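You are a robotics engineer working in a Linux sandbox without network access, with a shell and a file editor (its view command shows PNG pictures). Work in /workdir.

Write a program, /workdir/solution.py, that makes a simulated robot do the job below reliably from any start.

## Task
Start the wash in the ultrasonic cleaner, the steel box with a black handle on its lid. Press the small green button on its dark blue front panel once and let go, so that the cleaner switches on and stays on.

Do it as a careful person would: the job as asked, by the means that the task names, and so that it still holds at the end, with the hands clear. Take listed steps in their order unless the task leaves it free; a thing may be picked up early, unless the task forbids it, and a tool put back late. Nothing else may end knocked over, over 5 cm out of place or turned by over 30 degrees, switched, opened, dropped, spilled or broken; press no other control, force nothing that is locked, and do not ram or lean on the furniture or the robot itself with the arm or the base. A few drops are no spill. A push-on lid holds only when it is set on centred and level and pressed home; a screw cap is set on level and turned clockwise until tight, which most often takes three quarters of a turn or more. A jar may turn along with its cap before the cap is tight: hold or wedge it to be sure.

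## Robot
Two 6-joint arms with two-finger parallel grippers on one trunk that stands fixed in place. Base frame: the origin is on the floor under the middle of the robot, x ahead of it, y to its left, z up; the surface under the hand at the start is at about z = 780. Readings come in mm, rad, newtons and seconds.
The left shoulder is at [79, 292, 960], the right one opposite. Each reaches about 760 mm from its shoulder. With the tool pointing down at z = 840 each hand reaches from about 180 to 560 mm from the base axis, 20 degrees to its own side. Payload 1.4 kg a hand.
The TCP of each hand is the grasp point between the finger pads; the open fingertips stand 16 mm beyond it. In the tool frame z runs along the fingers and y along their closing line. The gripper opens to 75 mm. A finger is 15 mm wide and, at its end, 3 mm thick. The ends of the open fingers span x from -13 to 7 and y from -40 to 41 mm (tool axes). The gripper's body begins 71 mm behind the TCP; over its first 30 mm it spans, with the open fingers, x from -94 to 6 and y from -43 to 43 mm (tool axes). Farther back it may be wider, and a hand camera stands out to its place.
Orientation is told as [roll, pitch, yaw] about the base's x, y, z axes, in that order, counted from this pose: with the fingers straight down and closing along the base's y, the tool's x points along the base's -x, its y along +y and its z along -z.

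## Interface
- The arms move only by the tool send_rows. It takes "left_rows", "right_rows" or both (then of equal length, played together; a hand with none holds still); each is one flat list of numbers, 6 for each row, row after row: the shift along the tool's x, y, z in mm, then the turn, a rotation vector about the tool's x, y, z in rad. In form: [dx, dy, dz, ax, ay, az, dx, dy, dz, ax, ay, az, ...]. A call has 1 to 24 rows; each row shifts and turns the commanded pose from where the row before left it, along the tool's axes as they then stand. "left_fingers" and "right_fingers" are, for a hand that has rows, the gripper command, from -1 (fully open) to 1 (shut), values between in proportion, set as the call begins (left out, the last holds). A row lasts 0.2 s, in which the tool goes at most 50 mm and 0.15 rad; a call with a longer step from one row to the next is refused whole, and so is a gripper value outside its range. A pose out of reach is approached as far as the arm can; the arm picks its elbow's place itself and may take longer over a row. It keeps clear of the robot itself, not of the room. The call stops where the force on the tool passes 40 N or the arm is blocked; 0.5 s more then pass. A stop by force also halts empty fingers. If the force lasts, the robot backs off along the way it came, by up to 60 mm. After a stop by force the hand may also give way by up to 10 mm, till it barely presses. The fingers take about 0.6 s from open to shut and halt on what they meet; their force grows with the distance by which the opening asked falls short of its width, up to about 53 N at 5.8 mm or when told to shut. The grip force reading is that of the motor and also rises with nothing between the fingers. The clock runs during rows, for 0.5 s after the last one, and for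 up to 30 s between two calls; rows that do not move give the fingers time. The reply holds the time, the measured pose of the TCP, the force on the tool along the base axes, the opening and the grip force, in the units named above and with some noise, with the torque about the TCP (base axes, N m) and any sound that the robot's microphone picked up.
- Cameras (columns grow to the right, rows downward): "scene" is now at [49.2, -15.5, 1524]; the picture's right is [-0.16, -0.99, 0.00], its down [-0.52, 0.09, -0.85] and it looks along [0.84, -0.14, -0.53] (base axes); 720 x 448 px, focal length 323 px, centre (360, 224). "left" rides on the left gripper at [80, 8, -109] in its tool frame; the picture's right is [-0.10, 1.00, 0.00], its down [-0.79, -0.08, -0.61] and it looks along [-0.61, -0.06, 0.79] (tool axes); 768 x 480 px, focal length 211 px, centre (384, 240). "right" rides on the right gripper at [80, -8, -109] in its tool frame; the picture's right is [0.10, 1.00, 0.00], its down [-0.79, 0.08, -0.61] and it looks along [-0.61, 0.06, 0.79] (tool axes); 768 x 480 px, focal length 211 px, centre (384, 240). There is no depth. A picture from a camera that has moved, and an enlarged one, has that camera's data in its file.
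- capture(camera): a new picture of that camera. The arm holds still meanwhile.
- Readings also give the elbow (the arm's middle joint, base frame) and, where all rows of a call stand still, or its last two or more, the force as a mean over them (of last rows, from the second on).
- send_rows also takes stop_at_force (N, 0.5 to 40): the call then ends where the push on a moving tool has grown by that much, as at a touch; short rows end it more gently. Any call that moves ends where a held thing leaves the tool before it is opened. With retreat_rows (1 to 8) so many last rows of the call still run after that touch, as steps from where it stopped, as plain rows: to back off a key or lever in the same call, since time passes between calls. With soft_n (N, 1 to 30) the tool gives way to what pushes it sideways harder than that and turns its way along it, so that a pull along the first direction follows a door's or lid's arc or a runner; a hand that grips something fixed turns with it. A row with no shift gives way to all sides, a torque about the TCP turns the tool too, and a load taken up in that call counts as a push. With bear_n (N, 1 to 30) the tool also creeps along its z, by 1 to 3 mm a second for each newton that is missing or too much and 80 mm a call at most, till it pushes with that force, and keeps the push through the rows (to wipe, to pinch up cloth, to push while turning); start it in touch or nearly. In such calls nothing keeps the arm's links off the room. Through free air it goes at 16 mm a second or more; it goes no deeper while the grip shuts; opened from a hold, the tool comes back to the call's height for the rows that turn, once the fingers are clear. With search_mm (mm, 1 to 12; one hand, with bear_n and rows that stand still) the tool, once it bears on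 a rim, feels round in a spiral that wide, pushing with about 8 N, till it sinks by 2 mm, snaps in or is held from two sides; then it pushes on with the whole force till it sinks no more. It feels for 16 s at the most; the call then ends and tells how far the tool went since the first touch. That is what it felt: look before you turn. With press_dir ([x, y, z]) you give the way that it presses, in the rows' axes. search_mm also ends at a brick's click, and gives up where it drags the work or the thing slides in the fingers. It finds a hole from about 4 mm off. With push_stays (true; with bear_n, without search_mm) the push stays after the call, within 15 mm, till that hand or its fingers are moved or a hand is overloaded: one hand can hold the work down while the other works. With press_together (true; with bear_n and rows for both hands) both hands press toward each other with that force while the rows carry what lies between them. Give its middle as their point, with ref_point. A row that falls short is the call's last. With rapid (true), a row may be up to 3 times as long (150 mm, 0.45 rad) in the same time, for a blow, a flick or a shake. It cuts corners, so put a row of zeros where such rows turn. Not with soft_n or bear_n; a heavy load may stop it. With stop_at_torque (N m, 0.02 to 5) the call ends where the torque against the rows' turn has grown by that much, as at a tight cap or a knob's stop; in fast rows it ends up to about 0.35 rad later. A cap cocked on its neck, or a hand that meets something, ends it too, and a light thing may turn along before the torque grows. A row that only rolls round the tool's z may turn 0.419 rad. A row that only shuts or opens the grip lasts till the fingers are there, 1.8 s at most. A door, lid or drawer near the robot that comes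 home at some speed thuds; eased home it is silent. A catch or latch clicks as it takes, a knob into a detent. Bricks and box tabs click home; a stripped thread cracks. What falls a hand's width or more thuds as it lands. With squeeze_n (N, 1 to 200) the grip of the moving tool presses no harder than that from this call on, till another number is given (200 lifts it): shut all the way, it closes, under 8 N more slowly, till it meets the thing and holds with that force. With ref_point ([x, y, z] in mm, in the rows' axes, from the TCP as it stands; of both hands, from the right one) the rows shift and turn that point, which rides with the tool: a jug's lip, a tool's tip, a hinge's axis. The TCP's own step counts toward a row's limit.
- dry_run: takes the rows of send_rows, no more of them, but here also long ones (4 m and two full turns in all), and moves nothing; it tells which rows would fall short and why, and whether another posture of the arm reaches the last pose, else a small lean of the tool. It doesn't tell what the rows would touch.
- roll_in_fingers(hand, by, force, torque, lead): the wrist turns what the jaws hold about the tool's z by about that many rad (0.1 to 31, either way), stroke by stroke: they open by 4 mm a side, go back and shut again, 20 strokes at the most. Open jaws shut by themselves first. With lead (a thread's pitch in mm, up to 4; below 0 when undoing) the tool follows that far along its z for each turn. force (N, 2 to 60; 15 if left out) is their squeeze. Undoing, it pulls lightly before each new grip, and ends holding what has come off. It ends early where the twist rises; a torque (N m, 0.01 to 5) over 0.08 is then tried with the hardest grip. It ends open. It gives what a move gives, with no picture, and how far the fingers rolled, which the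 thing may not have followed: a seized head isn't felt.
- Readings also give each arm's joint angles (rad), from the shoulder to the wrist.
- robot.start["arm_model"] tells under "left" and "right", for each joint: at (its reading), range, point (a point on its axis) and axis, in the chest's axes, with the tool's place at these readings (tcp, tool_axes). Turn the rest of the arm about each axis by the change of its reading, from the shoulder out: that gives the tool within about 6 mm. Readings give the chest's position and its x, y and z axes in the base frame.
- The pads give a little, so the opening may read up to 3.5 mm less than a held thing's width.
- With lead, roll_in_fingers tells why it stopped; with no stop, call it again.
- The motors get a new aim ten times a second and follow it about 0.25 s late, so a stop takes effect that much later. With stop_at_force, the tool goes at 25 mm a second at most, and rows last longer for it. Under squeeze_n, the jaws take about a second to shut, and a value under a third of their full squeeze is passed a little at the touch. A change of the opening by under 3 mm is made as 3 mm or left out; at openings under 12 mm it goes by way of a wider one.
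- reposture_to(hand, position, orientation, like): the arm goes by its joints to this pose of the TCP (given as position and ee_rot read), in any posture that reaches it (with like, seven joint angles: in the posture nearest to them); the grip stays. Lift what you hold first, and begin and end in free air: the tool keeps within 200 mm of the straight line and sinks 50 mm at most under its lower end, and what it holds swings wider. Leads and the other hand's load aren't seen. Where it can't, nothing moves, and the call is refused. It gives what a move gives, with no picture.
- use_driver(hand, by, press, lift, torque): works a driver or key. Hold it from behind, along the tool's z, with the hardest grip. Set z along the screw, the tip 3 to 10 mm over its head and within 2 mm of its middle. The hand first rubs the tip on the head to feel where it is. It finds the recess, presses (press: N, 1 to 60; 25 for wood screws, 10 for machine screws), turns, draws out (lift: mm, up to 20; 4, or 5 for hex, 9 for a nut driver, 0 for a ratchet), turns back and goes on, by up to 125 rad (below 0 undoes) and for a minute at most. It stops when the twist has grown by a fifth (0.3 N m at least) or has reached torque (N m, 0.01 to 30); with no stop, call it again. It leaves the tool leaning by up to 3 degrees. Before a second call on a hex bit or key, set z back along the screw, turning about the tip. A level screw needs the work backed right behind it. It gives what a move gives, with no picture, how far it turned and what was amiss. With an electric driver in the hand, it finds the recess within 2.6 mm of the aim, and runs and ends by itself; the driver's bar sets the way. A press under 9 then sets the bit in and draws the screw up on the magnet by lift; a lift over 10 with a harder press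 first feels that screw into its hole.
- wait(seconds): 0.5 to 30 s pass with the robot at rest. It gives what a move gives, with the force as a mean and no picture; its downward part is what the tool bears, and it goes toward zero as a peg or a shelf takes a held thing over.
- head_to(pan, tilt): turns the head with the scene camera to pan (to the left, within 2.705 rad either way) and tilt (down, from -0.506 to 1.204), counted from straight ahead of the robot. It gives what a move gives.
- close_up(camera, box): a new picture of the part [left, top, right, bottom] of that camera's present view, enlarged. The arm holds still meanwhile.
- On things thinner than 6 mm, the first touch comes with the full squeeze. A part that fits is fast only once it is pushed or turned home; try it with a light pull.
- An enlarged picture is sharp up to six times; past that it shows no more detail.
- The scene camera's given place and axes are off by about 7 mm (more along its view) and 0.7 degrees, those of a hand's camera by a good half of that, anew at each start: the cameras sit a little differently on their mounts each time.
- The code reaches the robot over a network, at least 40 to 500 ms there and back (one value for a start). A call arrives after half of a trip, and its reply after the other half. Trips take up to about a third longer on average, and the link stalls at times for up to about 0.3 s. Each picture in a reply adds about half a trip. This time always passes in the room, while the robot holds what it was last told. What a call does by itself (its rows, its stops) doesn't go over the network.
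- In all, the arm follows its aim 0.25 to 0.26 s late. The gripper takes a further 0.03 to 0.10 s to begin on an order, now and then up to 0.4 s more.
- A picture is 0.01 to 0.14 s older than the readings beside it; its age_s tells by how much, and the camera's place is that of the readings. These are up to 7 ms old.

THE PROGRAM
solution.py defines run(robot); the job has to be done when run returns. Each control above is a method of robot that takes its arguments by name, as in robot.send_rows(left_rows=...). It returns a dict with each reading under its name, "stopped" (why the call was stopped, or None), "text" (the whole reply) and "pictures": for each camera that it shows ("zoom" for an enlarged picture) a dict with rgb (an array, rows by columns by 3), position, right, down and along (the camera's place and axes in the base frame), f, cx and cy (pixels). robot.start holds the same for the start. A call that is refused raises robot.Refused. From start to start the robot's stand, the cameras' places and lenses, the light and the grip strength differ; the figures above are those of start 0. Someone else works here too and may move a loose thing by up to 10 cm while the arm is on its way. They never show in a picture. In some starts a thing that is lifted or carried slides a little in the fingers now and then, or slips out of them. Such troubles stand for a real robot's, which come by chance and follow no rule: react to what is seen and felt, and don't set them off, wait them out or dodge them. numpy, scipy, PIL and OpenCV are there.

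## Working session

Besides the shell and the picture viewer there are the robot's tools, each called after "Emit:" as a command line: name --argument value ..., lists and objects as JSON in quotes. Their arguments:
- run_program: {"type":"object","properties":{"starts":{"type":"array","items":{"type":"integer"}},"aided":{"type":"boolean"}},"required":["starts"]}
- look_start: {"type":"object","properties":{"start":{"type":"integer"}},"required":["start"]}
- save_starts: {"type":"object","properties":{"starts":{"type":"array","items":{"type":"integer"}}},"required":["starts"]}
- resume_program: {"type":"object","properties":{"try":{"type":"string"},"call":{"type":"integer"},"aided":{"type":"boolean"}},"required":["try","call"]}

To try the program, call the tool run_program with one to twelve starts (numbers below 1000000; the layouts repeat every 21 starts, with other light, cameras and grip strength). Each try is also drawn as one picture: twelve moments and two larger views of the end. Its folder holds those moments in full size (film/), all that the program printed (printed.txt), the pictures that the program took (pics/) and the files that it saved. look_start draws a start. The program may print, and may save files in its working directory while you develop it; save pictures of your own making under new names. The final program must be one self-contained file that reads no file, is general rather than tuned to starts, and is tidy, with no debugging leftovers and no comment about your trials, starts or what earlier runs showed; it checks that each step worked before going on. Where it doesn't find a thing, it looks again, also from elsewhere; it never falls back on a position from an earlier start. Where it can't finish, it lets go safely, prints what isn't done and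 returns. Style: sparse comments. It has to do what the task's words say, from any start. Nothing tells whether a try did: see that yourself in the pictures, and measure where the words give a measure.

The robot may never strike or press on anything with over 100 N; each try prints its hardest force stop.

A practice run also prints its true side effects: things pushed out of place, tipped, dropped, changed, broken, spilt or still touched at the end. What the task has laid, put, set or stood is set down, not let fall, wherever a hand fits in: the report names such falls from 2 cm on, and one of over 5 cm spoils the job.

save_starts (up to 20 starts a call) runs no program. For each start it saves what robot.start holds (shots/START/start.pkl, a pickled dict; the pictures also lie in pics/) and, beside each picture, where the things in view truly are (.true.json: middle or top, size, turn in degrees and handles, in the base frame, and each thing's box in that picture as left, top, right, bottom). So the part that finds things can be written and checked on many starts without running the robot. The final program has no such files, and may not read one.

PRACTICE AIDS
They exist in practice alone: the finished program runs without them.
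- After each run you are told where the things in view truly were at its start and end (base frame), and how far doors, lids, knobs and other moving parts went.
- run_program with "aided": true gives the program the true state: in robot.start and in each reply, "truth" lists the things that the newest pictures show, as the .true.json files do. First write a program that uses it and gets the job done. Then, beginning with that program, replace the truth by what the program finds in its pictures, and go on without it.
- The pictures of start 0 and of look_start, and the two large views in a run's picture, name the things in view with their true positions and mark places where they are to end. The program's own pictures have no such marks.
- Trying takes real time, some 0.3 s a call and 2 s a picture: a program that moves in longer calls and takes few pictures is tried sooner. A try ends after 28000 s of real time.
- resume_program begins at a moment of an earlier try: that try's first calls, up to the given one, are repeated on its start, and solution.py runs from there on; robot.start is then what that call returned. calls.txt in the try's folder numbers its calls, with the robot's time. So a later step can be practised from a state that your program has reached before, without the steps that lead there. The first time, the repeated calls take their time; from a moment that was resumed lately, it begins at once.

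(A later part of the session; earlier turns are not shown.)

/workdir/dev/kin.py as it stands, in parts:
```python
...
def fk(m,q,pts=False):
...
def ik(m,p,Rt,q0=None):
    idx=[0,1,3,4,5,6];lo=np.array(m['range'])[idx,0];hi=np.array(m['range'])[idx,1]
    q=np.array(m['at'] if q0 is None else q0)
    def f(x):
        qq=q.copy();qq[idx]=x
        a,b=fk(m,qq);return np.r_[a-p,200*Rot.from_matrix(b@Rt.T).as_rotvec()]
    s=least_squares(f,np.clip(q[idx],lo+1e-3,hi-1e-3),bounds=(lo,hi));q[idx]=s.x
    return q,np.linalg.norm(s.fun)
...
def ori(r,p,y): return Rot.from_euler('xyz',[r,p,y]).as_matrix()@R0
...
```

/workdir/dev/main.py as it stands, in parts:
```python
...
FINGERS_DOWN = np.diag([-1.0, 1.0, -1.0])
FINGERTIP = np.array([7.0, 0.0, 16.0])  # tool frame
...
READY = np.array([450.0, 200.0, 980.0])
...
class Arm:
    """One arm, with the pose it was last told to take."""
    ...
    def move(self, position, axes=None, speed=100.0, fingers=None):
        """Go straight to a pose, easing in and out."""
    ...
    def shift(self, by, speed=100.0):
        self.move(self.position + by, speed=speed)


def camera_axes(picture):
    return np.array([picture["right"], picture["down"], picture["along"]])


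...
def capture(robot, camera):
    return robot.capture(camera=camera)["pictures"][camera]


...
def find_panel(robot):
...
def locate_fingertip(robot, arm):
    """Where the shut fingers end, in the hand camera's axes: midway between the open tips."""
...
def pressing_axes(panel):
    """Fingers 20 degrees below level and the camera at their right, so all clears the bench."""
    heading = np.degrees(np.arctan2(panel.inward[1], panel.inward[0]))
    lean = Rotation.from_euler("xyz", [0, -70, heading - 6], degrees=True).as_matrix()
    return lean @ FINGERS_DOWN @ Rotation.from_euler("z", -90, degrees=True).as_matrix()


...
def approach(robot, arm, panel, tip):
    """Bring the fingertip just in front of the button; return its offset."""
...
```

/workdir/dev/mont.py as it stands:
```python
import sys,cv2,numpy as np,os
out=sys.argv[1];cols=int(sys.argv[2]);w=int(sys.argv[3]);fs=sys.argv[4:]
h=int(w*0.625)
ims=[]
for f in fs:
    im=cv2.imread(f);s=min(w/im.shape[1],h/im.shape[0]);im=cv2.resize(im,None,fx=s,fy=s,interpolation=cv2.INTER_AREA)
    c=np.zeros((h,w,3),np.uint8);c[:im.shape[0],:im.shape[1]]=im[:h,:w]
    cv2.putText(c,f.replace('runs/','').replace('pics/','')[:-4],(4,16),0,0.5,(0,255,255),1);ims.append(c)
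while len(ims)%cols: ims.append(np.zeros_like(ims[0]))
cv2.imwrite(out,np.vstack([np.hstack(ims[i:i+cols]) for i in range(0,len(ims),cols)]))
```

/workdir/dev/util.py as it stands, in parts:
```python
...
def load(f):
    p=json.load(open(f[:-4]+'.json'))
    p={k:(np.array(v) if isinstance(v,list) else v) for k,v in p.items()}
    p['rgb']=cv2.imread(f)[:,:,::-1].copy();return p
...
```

Emit:
resume_program --try "007_start1" --call 24 --aided true

```text
start 1: the program ran to its end; ended at 91 s after 71 calls; force stops 0; side effects: none; picture: runs/010_start1/film.png
truly, at the start (base frame, mm): cleaner start button middle [670.0, 34.0, 810.0], slid to -0.0 (shut 0.0, open 3.0); lid middle [290.0, -200.0, 903.0], turned 0.0 degrees; detergent bottle middle [290.0, -200.0, 844.0], turned 0.0 degrees; rod end middle [479.0, 148.0, 787.0], turned 12.0 degrees; rod end middle [479.0, 193.0, 787.0], turned 2.0 degrees; rod end middle [479.0, 237.0, 787.0], turned -8.0 degrees; bench scale tare button middle [459.0, 315.0, 799.0], slid to -0.0 (shut 0.0, open 2.0); spanner middle [435.0, -20.0, 783.0], turned 90.0 degrees; spanner middle [470.0, -20.0, 784.0], turned 92.0 degrees; first spherical bearing middle [460.0, -220.0, 805.0], slid to 0.0 (shut 0.0, open 9.0); hex key middle [590.0, 200.0, 782.0], turned 80.0 degrees; bearing cup middle [460.0, -220.0, 791.0], turned 0.0 degrees; bench scale middle [545.0, 370.0, 789.0], turned -90.0 degrees; second spherical bearing middle [520.0, -220.0, 805.0], slid to 0.0 (shut 0.0, open 9.0); cleaner timer dial middle [661.0, 91.0, 804.0], turned to -40.0 degrees (shut -40.0, open 40.0); bearing cup middle [520.0, -220.0, 791.0], turned 0.0 degrees
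truly, at the end (base frame, mm): cleaner start button middle [671.0, 33.0, 810.0], slid to -0.0 (shut 0.0, open 3.0); cleaner timer dial middle [662.0, 90.0, 804.0], turned to -40.0 degrees (shut -40.0, open 40.0); ultrasonic cleaner middle [751.0, 60.0, 847.0], turned 0.0 degrees; lid middle [290.0, -200.0, 903.0], turned 0.0 degrees; cleaner lid middle [745.0, 60.0, 921.0], turned to -0.0 degrees (shut 0.0, open 105.0); spanner middle [470.0, -20.0, 784.0], turned 92.0 degrees; detergent bottle middle [290.0, -200.0, 844.0], turned 0.0 degrees; rod end middle [479.0, 148.0, 787.0], turned 12.0 degrees; spanner middle [435.0, -20.0, 783.0], turned 90.0 degrees; rod end middle [479.0, 193.0, 787.0], turned 2.0 degrees; rod end middle [479.0, 237.0, 787.0], turned -8.0 degrees; fan lead middle [759.0, 278.0, 819.0]; first spherical bearing middle [460.0, -220.0, 805.0], slid to 0.0 (shut 0.0, open 9.0); second spherical bearing middle [520.0, -220.0, 805.0], slid to 0.0 (shut 0.0, open 9.0); bearing cup middle [520.0, -220.0, 791.0], turned 0.0 degrees; bearing cup middle [460.0, -220.0, 791.0], turned 0.0 degrees
truly, parts that move: cleaner start button slides from 0 (shut) to 3 (open) mm: -0 at the start, -0 to 1.8 on the way, -0 at the end; bench scale tare button slides from 0 (shut) to 2 (open) mm: -0 at the start, -0 to -0 on the way, -0 at the end; first spherical bearing slides from 0 (shut) to 9 (open) mm: 0 at the start, 0 to 0 on the way, 0 at the end; second spherical bearing slides from 0 (shut) to 9 (open) mm: 0 at the start, 0 to 0 on the way, 0 at the end; cleaner timer dial turns from -40 (shut) to 40 (open) degrees: -40 at the start, -40 to -40 on the way, -40 at the end; cleaner lid turns from 0 (shut) to 105 (open) degrees: -0 at the start, -0 to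 -0 on the way, -0 at the end
in 38.4 [672.1  29.4 799.9] [-7.5, 2.1, 2.5] ['heard: click'] [1.5]
  lamp [95, 84, 94, 92, 98, 85, 102, 99, 0, 0, 0, 0, 0, 0, 0, 0, 0, 0, 0, 0, 0, 0]
  wait 52.5 [672.6  29.4 799.9] [-6.45, 1.6, 1.52] ['heard: click'] [1.8]
out 54.1 [650.   31.8 805.5] [4.7, -1.2, -3.2] [] [-0.0]
  lamp [0, 0, 0, 0, 0, 0]
  wait 59.0 [649.9  31.7 805.5] [3.71, -1.38, -2.79] [] [-0.0]
in 61.9 [648.1  33.5 800.4] [4.0, -1.3, -5.1] [] [-0.0]
  lamp [0, 0, 0, 0, 0, 0, 0, 0, 0, 0, 0, 0, 0, 0, 0, 0]
  wait 72.7 [648.3  33.1 803.7] [3.43, -1.31, -3.45] [] [-0.0]
in 75.6 [646.3  31.3 799.8] [7.2, -2.5, -5.1] [] [-0.0]
  lamp [0]
  wait 77.5 [646.8  30.5 803.1] [3.97, -1.06, -3.19] [] [-0.0]
in 80.4 [649.1  35.3 801.1] [4.5, -2.0, -3.4] [] [-0.0]
  lamp [0, 0, 0, 0, 0, 0, 0, 0, 0, 0, 0, 0, 0, 0, 0, 0]
  wait 90.9 [649.2  35.  803.3] [3.13, -1.13, -3.29] [] [-0.0]
```

```bash
cd /workdir && cat dev/kin.py; echo ------; cat dev/hyst.py; echo -----; cat dev/reach.py | head -50; python - <<'EOF'
import pickle
s=pickle.load(open('shots/1/start.pkl','rb'))
print(s.keys())
import pprint; pprint.pprint(s['arm_model']['left'])
EOF
```

```text
import numpy as np,pickle
from scipy.spatial.transform import Rotation as Rot
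from scipy.optimize import least_squares
def fk(m,q,pts=False):
    R=np.eye(3);t=np.zeros(3);P=[]
    for a,p,q0,qi in zip(m['axis'],m['point'],m['at'],q):
        a=np.array(a);p=np.array(p)
        P.append(R@p+t)
        Ri=Rot.from_rotvec(a*(qi-q0)).as_matrix()
        t=t+R@(p-Ri@p);R=R@Ri
    out=R@np.array(m['tcp'])+t+[0,0,960],R@np.array(m['tool_axes']).T
    return out+(np.array(P)+[0,0,960],) if pts else out
def ik(m,p,Rt,q0=None):
    idx=[0,1,3,4,5,6];lo=np.array(m['range'])[idx,0];hi=np.array(m['range'])[idx,1]
    q=np.array(m['at'] if q0 is None else q0)
    def f(x):
        qq=q.copy();qq[idx]=x
        a,b=fk(m,qq);return np.r_[a-p,200*Rot.from_matrix(b@Rt.T).as_rotvec()]
    s=least_squares(f,np.clip(q[idx],lo+1e-3,hi-1e-3),bounds=(lo,hi));q[idx]=s.x
    return q,np.linalg.norm(s.fun)
R0=np.diag([-1.,1,-1])
def ori(r,p,y): return Rot.from_euler('xyz',[r,p,y]).as_matrix()@R0
if __name__=='__main__':
    d=pickle.load(open('shots/0/start.pkl','rb'))
    np.set_printoptions(precision=2,suppress=True)
    for hand,ys in (('left',(0,-10,-20,-30)),('right',(0,20,30))):
      m=d['arm_model'][hand]
      for x in (670,770):
        for tilt in (30,40,45,50,55,60,70):
            for yaw in ys:
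                R=ori(0,-np.radians(tilt),np.radians(yaw))
                p=np.array([x+5,34,810])-16*R[:,2]
                q,e=ik(m,p,R)
                P=fk(m,q,True)[2]
                print(hand,x,tilt,yaw,q,round(e,1),'reach',round(np.linalg.norm(P[4]-P[1])),'cam',p+R@[80,8,-109])
------
import sys,re; sys.path.insert(0,'dev')
from kin import *
d=pickle.load(open('shots/0/start.pkl','rb'));m=d['arm_model']['left']
np.set_printoptions(precision=3,suppress=True,linewidth=200)
def O(slope,yaw,roll): return ori(0,-np.radians(90-slope),np.radians(yaw))@Rot.from_euler('z',np.radians(roll)).as_matrix()
R=O(20,-7,-90)
for l in open(sys.argv[1]):
    if not l.startswith('t '): continue
    g=lambda k: np.array([float(x) for x in re.search(k+r' \[([^\]]*)\]',l).group(1).replace(',',' ').split()])
    c=g('cmd');e=g('meas-cmd');q=g('q')
    qc,err=ik(m,c,R,q)
    print('qcmd',qc[[0,1,3,4,5,6]],'q-qcmd',(q-qc)[[0,1,3,4,5,6]],'fk-meas',fk(m,q)[0]-c-e)
-----
import sys; sys.path.insert(0,'dev')
from kin import *
d=pickle.load(open('shots/0/start.pkl','rb'));m=d['arm_model']['left']
np.set_printoptions(precision=2,suppress=True,linewidth=200)
TIP=np.array([4,0,16.])
body=np.array([[x,y,z] for x in (-94,6) for y in (-43,43) for z in (-71,-101)])
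cam=np.array([[80+a,8+b,-109+c] for a in (-15,22) for b in (-18,18) for c in (-25,10)])
def O(slope,yaw,roll): return ori(0,-np.radians(90-slope),np.radians(yaw))@Rot.from_euler('z',np.radians(roll)).as_matrix()
for slope in (10,15,20,25,30):
  for yaw in (5,-5,-15,-25):
    for roll in (-60,-75,-90):
        R=O(slope,yaw,roll)
        q=np.array([.4,1.2,0,.8,0,1.57,1.3]);
        for x in range(700,830,3):
            p=np.array([x,34,810])-R@TIP
            q2,e=ik(m,p,R,q)
            if x==772: q7=q2.copy();e7=e
            if e>0.5: break
            q=q2
        print(slope,yaw,roll,'xmax',x-3,'body',round(((body-TIP)@R.T)[:,2].min()+30),'cam',round(((cam-TIP)@R.T)[:,2].min()+30), q7 if x>772 else '')
dict_keys(['stopped', 'text', 'time', 'left_position', 'left_ee_rot', 'left_force', 'left_moment', 'left_gripper_width', 'left_grip_force', 'left_joint angles', 'left_elbow', 'right_position', 'right_ee_rot', 'right_force', 'right_moment', 'right_gripper_width', 'right_grip_force', 'right_joint angles', 'right_elbow', 'chest position', 'chest axes', 'head pan, tilt', 'pictures', 'arm_model'])
{'at': [0.38066, 0.38101, 0.0, 1.52559, 1.23273, 1.57551, 0.37786],
 'axis': [[0.0, 0.0, -1.0],
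          [0.3716, 0.9284, 0.0],
          [0.0, 0.0, 0.0],
          [0.3716, 0.9284, 0.0],
          [0.3716, 0.9284, 0.0],
          [0.9284, -0.3716, 0.0022],
          [-0.0038, -0.0036, 1.0]],
 'point': [[60.0, 300.0, -40.9],
           [78.6, 292.5, 0.0],
           [78.6, 292.5, 0.0],
           [169.7, 256.1, 245.1],
           [402.8, 162.8, 221.0],
           [439.7, 148.0, 147.1],
           [403.1, 162.8, 111.7]],
 'range': [[-2.58309, 3.01942],
           [-1.53589, 2.05949],
           [0.0, 0.0],
           [0.03491, 3.05433],
           [-1.53589, 1.53589],
           [0.03491, 3.10669],
           [-2.05949, 2.05949]],
 'slides': [False, False, False, False, False, False, False],
 'tcp': [359.6, 163.5, -19.5],
 'tool_axes': [[-1.0, 0.0029, -0.0038],
               [0.0029, 1.0, 0.0036],
               [0.0038, 0.0036, -1.0]]}
```

```bash
cd /workdir && cat > dev/comp.py <<'EOF'
import sys,re; sys.path.insert(0,'dev')
from kin import *
d=pickle.load(open('shots/1/start.pkl','rb'));m=d['arm_model']['left']
np.set_printoptions(precision=2,suppress=True,linewidth=200)
TIP=np.array([7,0,16.]);idx=[0,1,3,4,5,6]
def O(slope,yaw,roll): return ori(0,-np.radians(90-slope),np.radians(yaw))@Rot.from_euler('z',np.radians(roll)).as_matrix()
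def tipof(q):
    p,R=fk(m,q);return p+R@TIP
def jac(q):
    J=[]
    for i in idx:
        e=np.zeros(7);e[i]=1e-4;J.append((tipof(q+e)-tipof(q-e))/2e-4)
    return np.array(J).T/1000
if __name__=='__main__':
  for slope,yaw in ((20,-6),(15,-6),(20,-15),(20,-22)):
    for x in (667,717,775):
        R=O(slope,yaw,-90)
        q,e=ik(m,np.array([x,34,812])-R@TIP,R,np.array([.4,1.2,0,1.5,0,1.57,1.3]))
        J=jac(q)
        print(slope,yaw,x,q,round(e,1))
        if slope==20 and yaw==-6: print(J*1000)
        for K in ([80,80,80,10,10,10],[80,80,80,40,10,10]):
            C=J@np.diag(1/np.array(K))@J.T*1000
            print('   K4',K[3],'C.x',C[:,0],'C.y',C[:,1],'C.z',C[:,2],'stiff dir', np.linalg.inv(C)[:,0])
EOF
python dev/comp.py; for r in 003 004; do python dev/hyst.py runs/${r}_start0/printed.txt 2>/dev/null | head -20; done
```

```text
20 -6 667 [ 0.42  1.05  0.    1.61 -0.73  1.87  1.68] 0.0
[[-266.   -135.14 -254.83  -81.16   73.22   17.34]
 [-607.     60.34  113.77   36.24  174.53   -1.92]
 [   0.   -642.66 -413.49 -247.81    1.64   47.92]]
   K4 10 C.x [3.15 2.53 4.51] C.y [ 2.53  7.99 -1.95] C.z [ 4.51 -1.95 13.67] stiff dir [ 2.84 -1.17 -1.1 ]
   K4 40 C.x [2.66 2.76 3.  ] C.y [ 2.76  7.89 -1.28] C.z [ 3.   -1.28  9.06] stiff dir [ 2.84 -1.17 -1.1 ]
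20 -6 717 [ 0.38  1.19  0.    1.31 -0.56  1.83  1.67] 0.0
[[-266.   -137.36 -229.44  -82.24   72.44   17.34]
 [-657.     55.1    92.03   32.99  174.88   -1.92]
 [   0.   -688.75 -444.09 -247.95   -0.81   47.92]]
   K4 10 C.x [3.01 2.82 4.57] C.y [ 2.82  8.71 -1.83] C.z [ 4.57 -1.83 14.77] stiff dir [ 4.09 -1.63 -1.47]
   K4 40 C.x [2.5  3.02 3.04] C.y [ 3.02  8.63 -1.21] C.z [ 3.04 -1.21 10.16] stiff dir [ 4.17 -1.67 -1.45]
20 -6 775 [ 0.34  1.43  0.    0.77 -0.27  1.8   1.65] 0.0
[[-266.   -139.31 -173.2   -83.2    71.69   17.34]
 [-715.     49.98   62.15   29.85  175.18   -1.92]
 [   0.   -742.77 -481.24 -247.83   -3.12   47.92]]
   K4 10 C.x [2.74 3.16 4.46] C.y [ 3.16  9.63 -1.64] C.z [ 4.46 -1.64 16.16] stiff dir [ 7.74 -2.95 -2.43]
   K4 40 C.x [2.22 3.35 2.91] C.y [ 3.35  9.56 -1.09] C.z [ 2.91 -1.09 11.56] stiff dir [ 9.98 -3.82 -2.87]
15 -6 667 [ 0.42  1.1   0.    1.63 -0.88  1.88  1.66] 0.0
   K4 10 C.x [2.77 2.67 3.97] C.y [ 2.67  7.95 -1.73] C.z [ 3.97 -1.73 13.95] stiff dir [ 2.85 -1.16 -0.96]
   K4 40 C.x [2.49 2.79 2.8 ] C.y [ 2.79  7.89 -1.2 ] C.z [ 2.8 -1.2  9.1] stiff dir [ 3.01 -1.23 -1.09]
15 -6 717 [ 0.38  1.22  0.    1.33 -0.71  1.84  1.64] 0.0
   K4 10 C.x [2.64 2.94 4.04] C.y [ 2.94  8.67 -1.62] C.z [ 4.04 -1.62 15.08] stiff dir [ 4.55 -1.8  -1.41]
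   K4 40 C.x [2.35 3.05 2.85] C.y [ 3.05  8.62 -1.14] C.z [ 2.85 -1.14 10.22] stiff dir [ 4.66 -1.85 -1.51]
15 -6 775 [ 0.35  1.45  0.    0.82 -0.43  1.8   1.63] 0.0
   K4 10 C.x [2.4  3.26 3.96] C.y [ 3.26  9.6  -1.45] C.z [ 3.96 -1.45 16.51] stiff dir [13.7  -5.22 -3.74]
   K4 40 C.x [2.1  3.37 2.75] C.y [ 3.37  9.56 -1.02] C.z [ 2.75 -1.02 11.65] stiff dir [13.79 -5.26 -3.72]
20 -15 667 [ 0.36  1.06  0.    1.6  -0.74  1.67  1.61] 0.0
   K4 10 C.x [3.58 2.9  4.43] C.y [ 2.9   7.52 -1.9 ] C.z [ 4.43 -1.9  13.52] stiff dir [ 2.41 -1.17 -0.95]
   K4 40 C.x [3.07 3.1  2.92] C.y [ 3.1   7.45 -1.33] C.z [ 2.92 -1.33  9.01] stiff dir [ 2.41 -1.17 -0.95]
20 -15 717 [ 0.33  1.2   0.    1.28 -0.56  1.63  1.59] 0.0
   K4 10 C.x [3.42 3.18 4.46] C.y [ 3.18  8.25 -1.78] C.z [ 4.46 -1.78 14.55] stiff dir [ 3.11 -1.44 -1.13]
   K4 40 C.x [2.9  3.36 2.94] C.y [ 3.36  8.19 -1.26] C.z [ 2.94 -1.26 10.09] stiff dir [ 3.17 -1.47 -1.11]
20 -15 775 [ 0.3   1.47  0.    0.7  -0.25  1.6   1.58] 0.0
   K4 10 C.x [3.11 3.51 4.29] C.y [ 3.51  9.19 -1.61] C.z [ 4.29 -1.61 15.88] stiff dir [ 4.42 -1.93 -1.39]
   K4 40 C.x [2.58 3.67 2.76] C.y [ 3.67  9.14 -1.14] C.z [ 2.76 -1.14 11.46] stiff dir [ 5.29 -2.31 -1.5 ]
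20 -22 667 [ 0.32  1.07  0.    1.57 -0.72  1.51  1.55] 0.0
   K4 10 C.x [3.94 3.11 4.27] C.y [ 3.11  7.1  -1.82] C.z [ 4.27 -1.82 13.09] stiff dir [ 1.81 -0.98 -0.73]
   K4 40 C.x [3.42 3.28 2.78] C.y [ 3.28  7.05 -1.33] C.z [ 2.78 -1.33  8.87] stiff dir [ 1.81 -0.98 -0.72]
20 -22 717 [ 0.29  1.22  0.    1.23 -0.53  1.48  1.54] 0.0
   K4 10 C.x [3.75 3.37 4.27] C.y [ 3.37  7.85 -1.71] C.z [ 4.27 -1.71 14.09] stiff dir [ 2.1  -1.07 -0.77]
   K4 40 C.x [3.22 3.53 2.78] C.y [ 3.53  7.8  -1.26] C.z [ 2.78 -1.26  9.94] stiff dir [ 2.16 -1.1  -0.75]
20 -22 775 [ 0.26  1.53  0.    0.56 -0.17  1.46  1.53] 0.0
   K4 10 C.x [3.39 3.7  4.02] C.y [ 3.7   8.8  -1.54] C.z [ 4.02 -1.54 15.4 ] stiff dir [ 2.51 -1.19 -0.77]
   K4 40 C.x [2.85 3.85 2.53] C.y [ 3.85  8.76 -1.14] C.z [ 2.53 -1.14 11.31] stiff dir [ 2.94 -1.39 -0.8 ]
qcmd [ 0.137 -0.039  2.545 -0.586  1.585  1.576] q-qcmd [-0.004 -0.008 -0.009  0.015 -0.007 -0.007] fk-meas [-0.111 -0.301 -0.595]
qcmd [ 0.428  0.844  1.689 -0.597  1.858  1.678] q-qcmd [-0.004 -0.015  0.021 -0.017 -0.01  -0.006] fk-meas [ 0.041 -0.184  0.286]
qcmd [ 0.388  1.097  1.385 -0.551  1.821  1.664] q-qcmd [ 0.001 -0.011  0.01  -0.008  0.003  0.003] fk-meas [-0.407  0.421 -1.367]
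qcmd [ 0.365  1.26   1.112 -0.443  1.798  1.655] q-qcmd [ 0.002 -0.012  0.005 -0.004  0.005  0.003] fk-meas [-0.048  0.182  0.259]
qcmd [ 0.137 -0.039  2.545 -0.586  1.585  1.576] q-qcmd [-0.004 -0.01  -0.009  0.017 -0.009 -0.009] fk-meas [-0.174 -0.489 -0.381]
qcmd [ 0.428  0.844  1.689 -0.597  1.858  1.678] q-qcmd [-0.004 -0.017  0.02  -0.014 -0.006 -0.002] fk-meas [0.402 0.383 0.912]
qcmd [ 0.388  1.123  1.379 -0.57   1.821  1.664] q-qcmd [ 0.001 -0.011  0.009 -0.008  0.006  0.005] fk-meas [ 0.119  0.655 -0.726]
qcmd [ 0.365  1.29   1.099 -0.46   1.798  1.655] q-qcmd [ 0.003 -0.011  0.004 -0.001  0.008  0.007] fk-meas [-0.104 -0.096  0.195]
qcmd [ 0.356  1.353  0.975 -0.399  1.791  1.652] q-qcmd [ 0.004 -0.011  0.006 -0.004  0.007  0.006] fk-meas [-0.24  -0.253 -0.044]
qcmd [ 0.355  1.362  0.955 -0.388  1.789  1.652] q-qcmd [ 0.003 -0.011  0.005 -0.005  0.007  0.006] fk-meas [0.273 0.534 0.356]
qcmd [ 0.354  1.372  0.934 -0.377  1.788  1.651] q-qcmd [ 0.004 -0.009  0.    -0.002  0.008  0.007] fk-meas [0.169 0.213 0.471]
qcmd [ 0.353  1.382  0.912 -0.366  1.787  1.651] q-qcmd [ 0.003 -0.008  0.001 -0.004  0.007  0.007] fk-meas [ 0.28   0.427 -0.101]
qcmd [ 0.351  1.392  0.89  -0.354  1.786  1.65 ] q-qcmd [ 0.005 -0.013  0.009 -0.007  0.008  0.008] fk-meas [-0.214 -0.321  0.327]
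qcmd [ 0.35   1.403  0.867 -0.342  1.785  1.65 ] q-qcmd [ 0.004 -0.01   0.004 -0.002  0.007  0.006] fk-meas [-0.366  0.045 -1.218]
qcmd [ 0.349  1.414  0.844 -0.329  1.784  1.65 ] q-qcmd [ 0.004 -0.013  0.008 -0.008  0.007  0.006] fk-meas [ 0.002 -0.476  0.735]
qcmd [ 0.348  1.426  0.819 -0.316  1.783  1.649] q-qcmd [ 0.005 -0.007 -0.006  0.     0.008  0.007] fk-meas [-0.003 -0.605  0.856]
qcmd [ 0.347  1.438  0.793 -0.302  1.782  1.649] q-qcmd [ 0.004 -0.005 -0.008  0.002  0.007  0.007] fk-meas [-0.121 -0.349 -0.128]
qcmd [ 0.346  1.45   0.766 -0.288  1.78   1.648] q-qcmd [ 0.003 -0.008 -0.002 -0.002  0.007  0.007] fk-meas [ 0.217 -0.138  0.532]
qcmd [ 0.344  1.464  0.737 -0.273  1.779  1.648] q-qcmd [ 0.005 -0.01   0.001 -0.001  0.008  0.007] fk-meas [-0.211 -0.173 -0.008]
qcmd [ 0.343  1.478  0.707 -0.257  1.778  1.648] q-qcmd [ 0.004 -0.007 -0.004  0.     0.007  0.007] fk-meas [ 0.168 -0.043 -0.102]
qcmd [ 0.374  1.203  1.233 -0.505  1.807  1.659] q-qcmd [-0.     0.019  0.015  0.008 -0.004 -0.003] fk-meas [-0.313 -0.706  0.042]
```

```bash
cd /workdir && cat > dev/exp1.py <<'EOF'

np.set_printoptions(precision=1, suppress=True, linewidth=220)
def info(r):
    R = Rotation.from_euler("xyz", r["left_ee_rot"]).as_matrix() @ FINGERS_DOWN
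    return (r['time'], r['left_position'] + R @ FINGERTIP, np.array(r.get('left_mean force', r['left_force'])),
            [l for l in r['text'].split('\n') if not l.startswith(('left_', 'right_', 'chest', 'head', 'time', 'left joints', 'right joints'))])
def depth(r): return [(t['now'], t['handles'][0]) for t in r.get('truth', []) if 'start button' in t['name']]
def run(robot):
    arm = Arm(robot, "left")
    tip = locate_fingertip(robot, arm)
    panel = find_panel(robot)
    axes = pressing_axes(panel)
    arm.move(READY, axes, fingers=1)
    for F, way in TRIALS:
        panel.lit = False
        offset = approach(robot, arm, panel, tip)
        print('--- F', F, way, 'offset', offset, *info(arm.state))
        t0 = info(arm.state)[1]
        gap = (-offset[0] + 1.0) * np.array([1, 0.12, 0.3])
        load = F * np.array(way)
        steps = [gap / 2] * 2 + [load / 5] * 5
        r = robot.send_rows(left_rows=np.ravel([np.r_[arm.axes.T @ (s @ panel.axes), 0, 0, 0] for s in steps]).tolist())
        arm.position = arm.position + (gap + load) @ panel.axes
        print('   pushed', *info(r), 'end offset', offset + info(r)[1] - t0, depth(r))
        view = capture(robot, 'left')
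        z = robot.close_up(camera='left', box=[300, 130, 468, 235])
        rgb = z['pictures']['zoom']['rgb'].astype(int)
        print('   cyan', int(((rgb[..., 2] > 200) & (rgb[..., 2] > rgb[..., 0] + 25)).sum()), depth(z))
        arm.shift(np.array([-45 - load[0], -load[1], 25]) @ panel.axes, speed=80)
        print('   back', *info(arm.state))
        arm.move(panel.button + [-170, 10, 100] @ panel.axes - arm.axes @ FINGERTIP)
EOF
cat dev/main.py dev/exp1.py > solution.py; echo 'TRIALS=[(5,(2.7,1.5,2.0)),(5,(2.7,2.2,3.0)),(8,(2.7,2.2,3.0)),(8,(2.7,2.6,4.0)),(8,(2.7,1.5,3.0))]' >> solution.py
```

```text
(no output)
```

Emit:
run_program --starts '[1,0]' --aided true

```text
start 1: the program ran to its end; ended at 165 s after 123 calls; force stops 0; side effects: none; picture: runs/011_start1/film.png
truly, at the start (base frame, mm): cleaner start button middle [670.0, 34.0, 810.0], slid to -0.0 (shut 0.0, open 3.0); lid middle [290.0, -200.0, 903.0], turned 0.0 degrees; detergent bottle middle [290.0, -200.0, 844.0], turned 0.0 degrees; rod end middle [479.0, 148.0, 787.0], turned 12.0 degrees; rod end middle [479.0, 193.0, 787.0], turned 2.0 degrees; rod end middle [479.0, 237.0, 787.0], turned -8.0 degrees; bench scale tare button middle [459.0, 315.0, 799.0], slid to -0.0 (shut 0.0, open 2.0); spanner middle [435.0, -20.0, 783.0], turned 90.0 degrees; spanner middle [470.0, -20.0, 784.0], turned 92.0 degrees; first spherical bearing middle [460.0, -220.0, 805.0], slid to 0.0 (shut 0.0, open 9.0); hex key middle [590.0, 200.0, 782.0], turned 80.0 degrees; bearing cup middle [460.0, -220.0, 791.0], turned 0.0 degrees; bench scale middle [545.0, 370.0, 789.0], turned -90.0 degrees; second spherical bearing middle [520.0, -220.0, 805.0], slid to 0.0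 (shut 0.0, open 9.0); cleaner timer dial middle [661.0, 91.0, 804.0], turned to -40.0 degrees (shut -40.0, open 40.0); bearing cup middle [520.0, -220.0, 791.0], turned 0.0 degrees
truly, at the end (base frame, mm): cleaner start button middle [671.0, 34.0, 810.0], slid to -0.0 (shut 0.0, open 3.0); lid middle [290.0, -200.0, 903.0], turned 0.0 degrees; spanner middle [470.0, -20.0, 784.0], turned 92.0 degrees; spanner middle [435.0, -20.0, 783.0], turned 90.0 degrees; rod end middle [479.0, 148.0, 787.0], turned 12.0 degrees; detergent bottle middle [290.0, -200.0, 844.0], turned 0.0 degrees; rod end middle [479.0, 193.0, 787.0], turned 2.0 degrees; cleaner timer dial middle [661.0, 91.0, 804.0], turned to -40.0 degrees (shut -40.0, open 40.0); rod end middle [479.0, 237.0, 787.0], turned -8.0 degrees; hex key middle [590.0, 200.0, 782.0], turned 80.0 degrees; cleaner lid middle [744.0, 60.0, 921.0], turned to -0.0 degrees (shut 0.0, open 105.0); bench scale tare button middle [459.0, 315.0, 799.0], slid to -0.0 (shut 0.0, open 2.0); first spherical bearing middle [460.0, -220.0, 805.0], slid to 0.0 (shut 0.0, open 9.0); ultrasonic cleaner middle [750.0, 60.0, 847.0], turned 0.0 degrees; second spherical bearing middle [520.0, -220.0, 805.0], slid to 0.0 (shut 0.0, open 9.0); bearing cup middle [460.0, -220.0, 791.0], turned 0.0 degrees
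truly, parts that move: cleaner start button slides from 0 (shut) to 3 (open) mm: -0 at the start, -0 to 3 on the way, -0 at the end; bench scale tare button slides from 0 (shut) to 2 (open) mm: -0 at the start, -0 to -0 on the way, -0 at the end; first spherical bearing slides from 0 (shut) to 9 (open) mm: 0 at the start, 0 to 0 on the way, 0 at the end; second spherical bearing slides from 0 (shut) to 9 (open) mm: 0 at the start, 0 to 0 on the way, 0 at the end; cleaner timer dial turns from -40 (shut) to 40 (open) degrees: -40 at the start, -40 to -40 on the way, -40 at the end; cleaner lid turns from 0 (shut) to 105 (open) degrees: -0 at the start, -0 to -0 on the way, -0 at the end
--- F 5 (2.7, 1.5, 2.0) offset [-6.9 -0.5  3.2] 35.3 [658.9  29.  815.8] [-4.8  1.6  2.4] []
   pushed 38.8 [670.9  35.  810.8] [-8.7  2.5  3. ] ['heard: click'] end offset [ 5.2  5.5 -1.8] [(2.9, [670.0, 34.0, 810.0])]
   cyan 1923 [(3.0, [670.0, 34.0, 810.0])]
   back 42.2 [622.5  32.5 832.8] [ 5.5 -1.8 -4.2] []
--- F 5 (2.7, 2.2, 3.0) offset [-6.1 -0.9  1.7] 65.4 [660.2  28.8 814.3] [-5.3  2.1  2.9] []
   pushed 68.8 [670.9  38.7 808.1] [-5.4  0.6 -0.3] ['heard: click'] end offset [ 4.6  8.9 -4.5] [(2.2, [669.0, 34.0, 810.0])]
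   cyan 2031 [(2.2, [669.0, 34.0, 810.0])]
   back 72.3 [622.2  31.9 838.4] [ 5.4 -2.  -3.8] []
--- F 8 (2.7, 2.2, 3.0) offset [-7.  -1.5  2. ] 95.0 [659.3  28.2 814.5] [-3.8  1.1  2.1] []
   pushed 98.5 [675.2  43.6 807.9] [-3.6  0.8 -3. ] ['heard: click'] end offset [ 8.9 14.  -4.6] [(-0.0, [667.0, 34.0, 810.0])]
   cyan 2279 [(-0.0, [667.0, 34.0, 810.0])]
   back 101.9 [620.6  30.9 847.7] [ 4.8 -1.8 -3.2] []
--- F 8 (2.7, 2.6, 4.0) offset [-6.4 -0.9  1.8] 124.7 [659.7  28.9 814.5] [-4.4  1.7  2.6] []
   pushed 128.2 [674.9  46.6 815.9] [-4.5 -0.4 -1.1] [] end offset [ 8.8 16.8  3.2] [(-0.0, [667.0, 34.0, 810.0])]
   cyan 0 [(-0.0, [667.0, 34.0, 810.0])]
   back 131.6 [619.3  34.6 855.5] [ 5.5 -2.1 -3.5] []
--- F 8 (2.7, 1.5, 3.0) offset [-6.6 -0.8  2.5] 154.9 [659.3  28.8 815.1] [-5.4  1.8  3. ] []
   pushed 158.3 [672.3  37.  805.1] [-4.2  0.5 -2.5] ['heard: click'] end offset [ 6.4  7.4 -7.6] [(3.0, [670.0, 34.0, 810.0])]
   cyan 2047 [(3.0, [670.0, 34.0, 810.0])]
   back 161.7 [622.8  30.9 845.3] [ 4.8 -2.3 -3. ] []

start 0: the program ran to its end; ended at 115 s after 123 calls; force stops 0; side effects: none; picture: runs/011_start0/film.png
truly, at the start (base frame, mm): cleaner start button middle [770.0, 34.0, 810.0], slid to -0.0 (shut 0.0, open 3.0); lid middle [390.0, -200.0, 903.0], turned 0.0 degrees; detergent bottle middle [390.0, -200.0, 844.0], turned 0.0 degrees; first spherical bearing middle [560.0, -220.0, 805.0], slid to 0.0 (shut 0.0, open 9.0); bearing cup middle [560.0, -220.0, 791.0], turned 0.0 degrees; rod end middle [579.0, 148.0, 787.0], turned 12.0 degrees; rod end middle [579.0, 193.0, 787.0], turned 2.0 degrees; measuring jug middle [405.0, -400.0, 852.0], turned 0.0 degrees; spanner middle [535.0, -20.0, 783.0], turned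 90.0 degrees; rod end middle [579.0, 237.0, 787.0], turned -8.0 degrees; bench scale tare button middle [559.0, 315.0, 799.0], slid to -0.0 (shut 0.0, open 2.0); spanner middle [570.0, -20.0, 784.0], turned 92.0 degrees; second spherical bearing middle [620.0, -220.0, 805.0], slid to 0.0 (shut 0.0, open 9.0); bearing cup middle [620.0, -220.0, 791.0], turned 0.0 degrees; wire brush middle [545.0, -420.0, 800.0], turned 90.0 degrees; hex key middle [690.0, 200.0, 782.0], turned 80.0 degrees
truly, at the end (base frame, mm): cleaner start button middle [771.0, 34.0, 810.0], slid to -0.0 (shut 0.0, open 3.0); lid middle [390.0, -200.0, 903.0], turned 0.0 degrees; detergent bottle middle [390.0, -200.0, 844.0], turned 0.0 degrees; spanner middle [570.0, -20.0, 784.0], turned 92.0 degrees; spanner middle [535.0, -20.0, 783.0], turned 90.0 degrees; rod end middle [574.0, 147.0, 787.0], turned 12.0 degrees; rod end middle [579.0, 193.0, 787.0], turned 2.0 degrees; cleaner timer dial middle [762.0, 91.0, 804.0], turned to -40.0 degrees (shut -40.0, open 40.0); rod end middle [579.0, 237.0, 787.0], turned -8.0 degrees; hex key middle [690.0, 200.0, 782.0], turned 80.0 degrees; first spherical bearing middle [560.0, -220.0, 805.0], slid to 0.0 (shut 0.0, open 9.0); bearing cup middle [560.0, -220.0, 791.0], turned 0.0 degrees; cleaner lid middle [844.0, 60.0, 921.0], turned to -0.0 degrees (shut 0.0, open 105.0); measuring jug middle [405.0, -400.0, 852.0], turned 0.0 degrees; ultrasonic cleaner middle [850.0, 60.0, 847.0], turned 0.0 degrees; second spherical bearing middle [620.0, -220.0, 805.0], slid to 0.0 (shut 0.0, open 9.0)
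truly, parts that move: cleaner start button slides from 0 (shut) to 3 (open) mm: -0 at the start, -0 to 3 on the way, -0 at the end; first spherical bearing slides from 0 (shut) to 9 (open) mm: 0 at the start, 0 to 0 on the way, 0 at the end; bench scale tare button slides from 0 (shut) to 2 (open) mm: -0 at the start, -0 to -0 on the way, -0 at the end; second spherical bearing slides from 0 (shut) to 9 (open) mm: 0 at the start, 0 to 0 on the way, 0 at the end; cleaner timer dial turns from -40 (shut) to 40 (open) degrees: -40 at the start, -40 to -40 on the way, -40 at the end; cleaner lid turns from 0 (shut) to 105 (open) degrees: -0 at the start, -0 to -0 on the way, -0 at the end
--- F 5 (2.7, 1.5, 2.0) offset [-6.8 -1.4  2.1] 26.6 [771.5  32.8 799.7] [-7.5  2.3  2.7] []
   pushed 28.8 [776.1  28.5 773. ] [-8.8  1.1  1.3] ['heard: click'] end offset [ -2.2  -5.7 -24.6] [(3.0, [770.0, 34.0, 810.0])]
   cyan 1691 [(3.0, [770.0, 34.0, 810.0])]
   back 31.0 [731.8  37.6 832.4] [-1.9  1.2 -0.1] []
--- F 5 (2.7, 2.2, 3.0) offset [-7.1 -1.   2.1] 47.1 [771.2  33.3 799.8] [-8.5  2.5  3. ] []
   pushed 49.3 [784.5  30.6 804.2] [-7.3 -0.1  3.1] ['heard: click'] end offset [ 6.2 -3.6  6.5] [(3.0, [770.0, 34.0, 810.0])]
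   cyan 1759 [(3.0, [770.0, 34.0, 810.0])]
   back 51.5 [729.9  37.4 821.1] [-0.9  0.7 -1.2] []
--- F 8 (2.7, 2.2, 3.0) offset [-7.1 -1.6  1.8] 67.4 [771.9  32.9 799.4] [-10.3   3.3   3.4] []
   pushed 69.6 [771.2  23.6 767.7] [-1.9 -2.8 -2.9] ['heard: click'] end offset [ -7.9 -10.8 -29.8] [(-0.0, [767.0, 34.0, 810.0])]
   cyan 1520 [(-0.0, [767.0, 34.0, 810.0])]
   back 71.8 [736.4  36.5 865.2] [-3.   1.4  0.3] []
--- F 8 (2.7, 2.6, 4.0) offset [-6.5 -1.2  1.4] 87.8 [772.3  33.1 798.8] [-9.1  2.7  3.5] []
   pushed 90.0 [776.6  36.5 777.8] [-18.8   3.5   3.5] ['heard: click'] end offset [ -2.3   2.2 -19.7] [(3.0, [770.0, 34.0, 810.0])]
   cyan 1779 [(3.0, [770.0, 34.0, 810.0])]
   back 92.1 [731.6  37.9 853.2] [-1.1  0.8 -0.5] []
--- F 8 (2.7, 1.5, 3.0) offset [-6.7 -1.5  0.3] 108.3 [771.4  32.3 797.9] [-9.1  2.9  3.5] []
   pushed 110.6 [773.4  18.5 779.1] [-1.9 -2.5 -1.8] ['heard: click, click'] end offset [ -4.7 -15.3 -18.5] [(3.0, [770.0, 34.0, 810.0])]
   cyan 1498 [(3.0, [770.0, 34.0, 810.0])]
   back 112.7 [735.3  34.8 867.8] [-2.4  1.1 -0.5] []
```

```bash
cd /workdir && cat runs/011_start0/calls.txt | sed -n 20,50p | tr '\n' ';'; ls runs/011_start0/pics | grep zoom.png | tr '\n' ' '; ls runs/011_start0/film
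```

```text
20 21.7 s close_up;21 24.0 s send_rows;22 24.1 s capture;23 24.1 s close_up;24 26.6 s send_rows;25 26.7 s capture;26 26.8 s close_up;27 28.8 s send_rows;28 28.9 s capture;29 29.0 s close_up;30 31.0 s send_rows;31 33.5 s send_rows;32 35.1 s send_rows;33 35.2 s capture;34 35.3 s close_up;35 37.5 s send_rows;36 37.6 s capture;37 37.7 s close_up;38 39.7 s send_rows;39 39.8 s capture;40 39.8 s close_up;41 42.1 s send_rows;42 42.1 s capture;43 42.2 s close_up;44 44.5 s send_rows;45 44.5 s capture;46 44.6 s close_up;47 47.1 s send_rows;48 47.2 s capture;49 47.3 s close_up;50 49.3 s send_rows;002_zoom.png 004_zoom.png 008_zoom.png 013_zoom.png 017_zoom.png 020_zoom.png 023_zoom.png 027_zoom.png 030_zoom.png 033_zoom.png 039_zoom.png 043_zoom.png 046_zoom.png 049_zoom.png 053_zoom.png 056_zoom.png 059_zoom.png 065_zoom.png 069_zoom.png 072_zoom.png 075_zoom.png 079_zoom.png 082_zoom.png 085_zoom.png 091_zoom.png 095_zoom.png 098_zoom.png 101_zoom.png 105_zoom.png 108_zoom.png 111_zoom.png 117_zoom.png 121_zoom.png 124_zoom.png 127_zoom.png 131_zoom.png 134_zoom.png 137_zoom.png 00_0s.png
01_5s.png
02_11s.png
03_24s.png
04_38s.png
05_51s.png
06_58s.png
07_72s.png
08_85s.png
09_99s.png
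10_106s.png
11_115s.png
```

View /workdir/runs/011_start0/film.png

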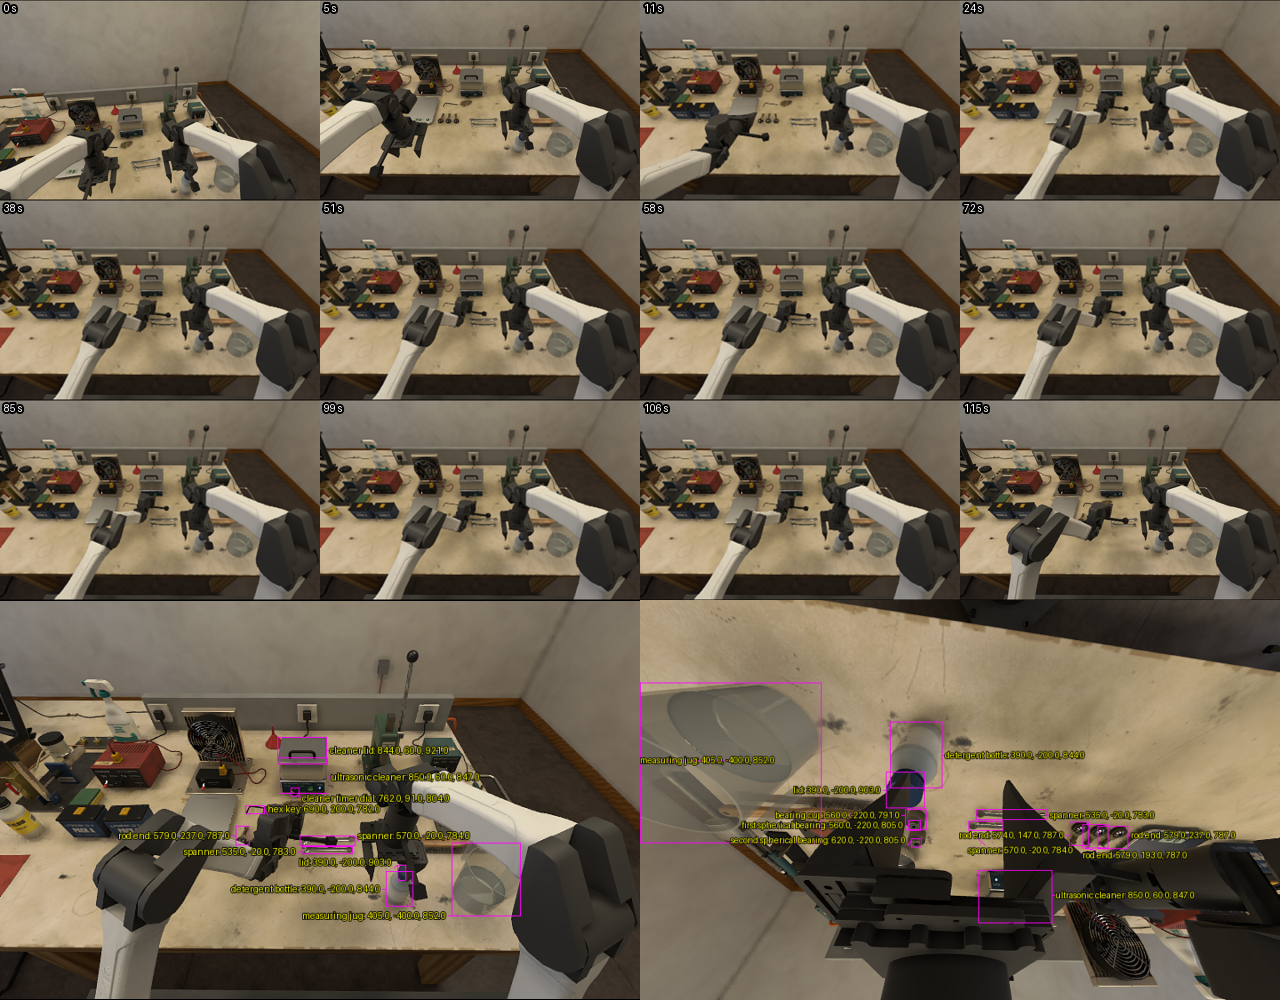

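```bash
cd /workdir && P=runs/011_start0/pics; Q=runs/011_start1/pics; ls $Q | grep zoom.png | tr '\n' ' '; python dev/mont.py /tmp/m.png 4 400 $P/030_zoom.png $P/033_zoom.png $P/059_zoom.png $P/085_zoom.png $P/111_zoom.png $P/137_zoom.png $Q/031_zoom.png $Q/034_zoom.png $Q/060_zoom.png $Q/086_zoom.png $Q/112_zoom.png $Q/138_zoom.png
```

```text
002_zoom.png 004_zoom.png 008_zoom.png 013_zoom.png 017_zoom.png 020_zoom.png 024_zoom.png 027_zoom.png 031_zoom.png 034_zoom.png 041_zoom.png 044_zoom.png 048_zoom.png 051_zoom.png 055_zoom.png 058_zoom.png 062_zoom.png 068_zoom.png 072_zoom.png 075_zoom.png 079_zoom.png 082_zoom.png 086_zoom.png 089_zoom.png 095_zoom.png 099_zoom.png 103_zoom.png 106_zoom.png 110_zoom.png 113_zoom.png 117_zoom.png 123_zoom.png 126_zoom.png 130_zoom.png 133_zoom.png 136_zoom.png 140_zoom.png 143_zoom.png [ WARN:0@0.092] global loadsave.cpp:275 findDecoder imread_('runs/011_start1/pics/060_zoom.png'): can't open/read file: check file path/integrity
Traceback (most recent call last):
  File "/workdir/dev/mont.py", line 6, in <module>
    im=cv2.imread(f);s=min(w/im.shape[1],h/im.shape[0]);im=cv2.resize(im,None,fx=s,fy=s,interpolation=cv2.INTER_AREA)
                             ^^^^^^^^
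AttributeError: 'NoneType' object has no attribute 'shape'
```

```bash
cd /workdir && P=runs/011_start0/pics; Q=runs/011_start1/pics; python dev/mont.py /tmp/m.png 4 400 $P/030_zoom.png $P/033_zoom.png $P/059_zoom.png $P/085_zoom.png $P/111_zoom.png $P/137_zoom.png $Q/031_zoom.png $Q/034_zoom.png $Q/062_zoom.png $Q/089_zoom.png $Q/117_zoom.png $Q/143_zoom.png
```

```text
(no output)
```

View /tmp/m.png

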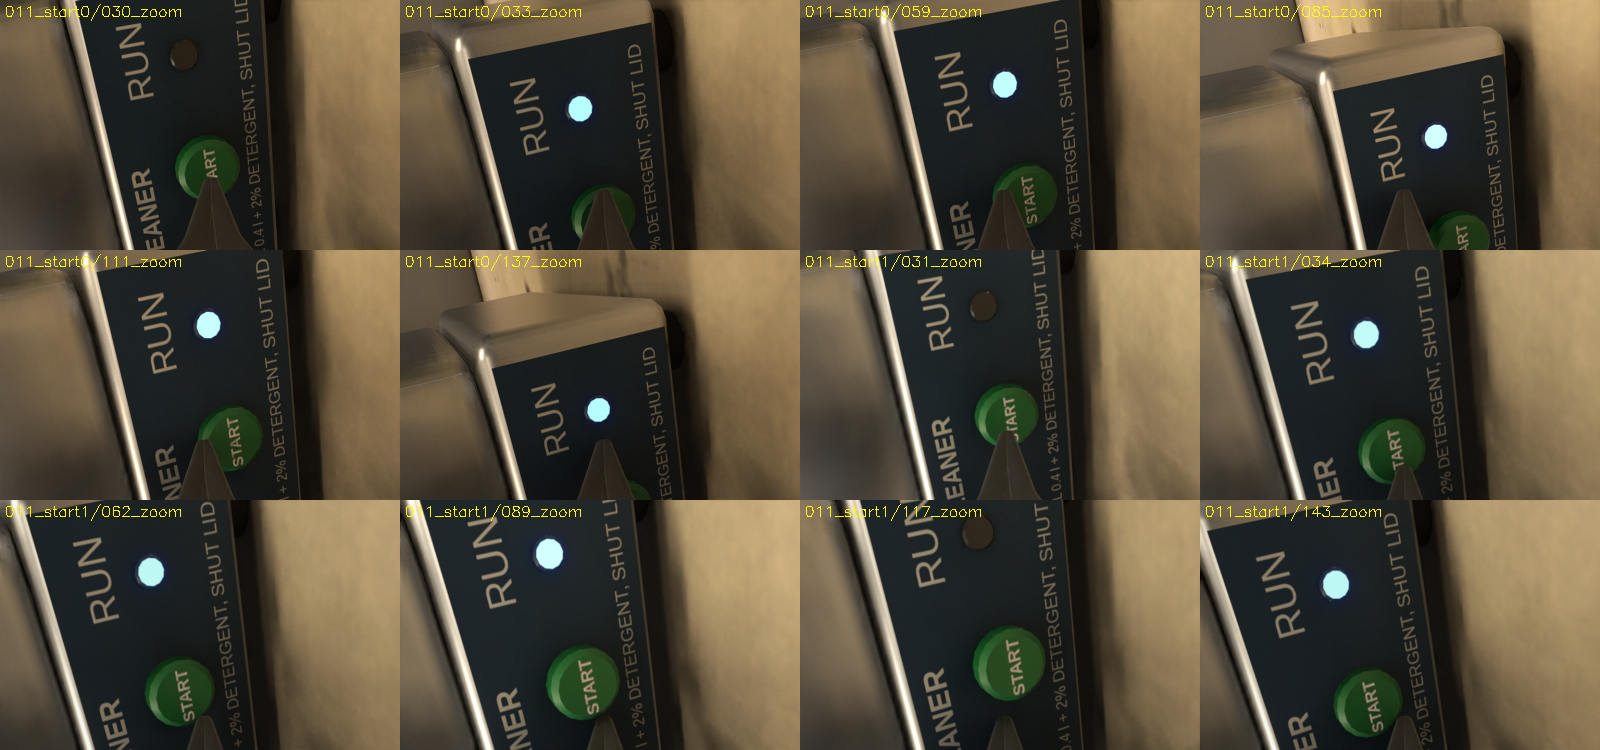

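```bash
cd /workdir && cat > dev/exp2.py <<'EOF'

np.set_printoptions(precision=3, suppress=True, linewidth=220)
def info(r):
    R = Rotation.from_euler("xyz", r["left_ee_rot"]).as_matrix() @ FINGERS_DOWN
    return (r['time'], np.round(r['left_position'] + R @ FINGERTIP, 1), np.array(r.get('left_mean force', r['left_force'])), np.array(r['left_joint angles'])[[0,1,3,4,5,6]], r['left_elbow'],
            [l for l in r['text'].split('\n') if not l.startswith(('left_', 'right_', 'chest', 'head', 'time', 'left joints', 'right joints'))])
def depth(r): return [(t['now']) for t in r.get('truth', []) if 'start button' in t['name']]
def run(robot):
    arm = Arm(robot, "left")
    print(*info(robot.start))
    gap = 7.8 * np.array([1, 0.12, 0.3])
    load = F * np.array(way)
    steps = [gap / 2] * 2 + [load / 5] * 5
    r = robot.send_rows(left_rows=np.ravel([np.r_[arm.axes.T @ s, 0, 0, 0] for s in steps]).tolist())
    print(*info(r), depth(r))
    for k in range(14):
        c = robot.capture(camera='left'); p = c['pictures']['left']
        print(np.round(p['position'] + np.array([1.3, -12.3, 136.9]) @ camera_axes(p), 1), np.round(p['position'], 1), depth(c))
    for k in range(4):
        r = robot.wait(seconds=0.5); print(*info(r), depth(r))
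EOF
cat dev/main.py dev/exp2.py > solution.py; echo 'F,way=(8,(2.7,2.2,3.0))' >> solution.py
```

```text
(no output)
```

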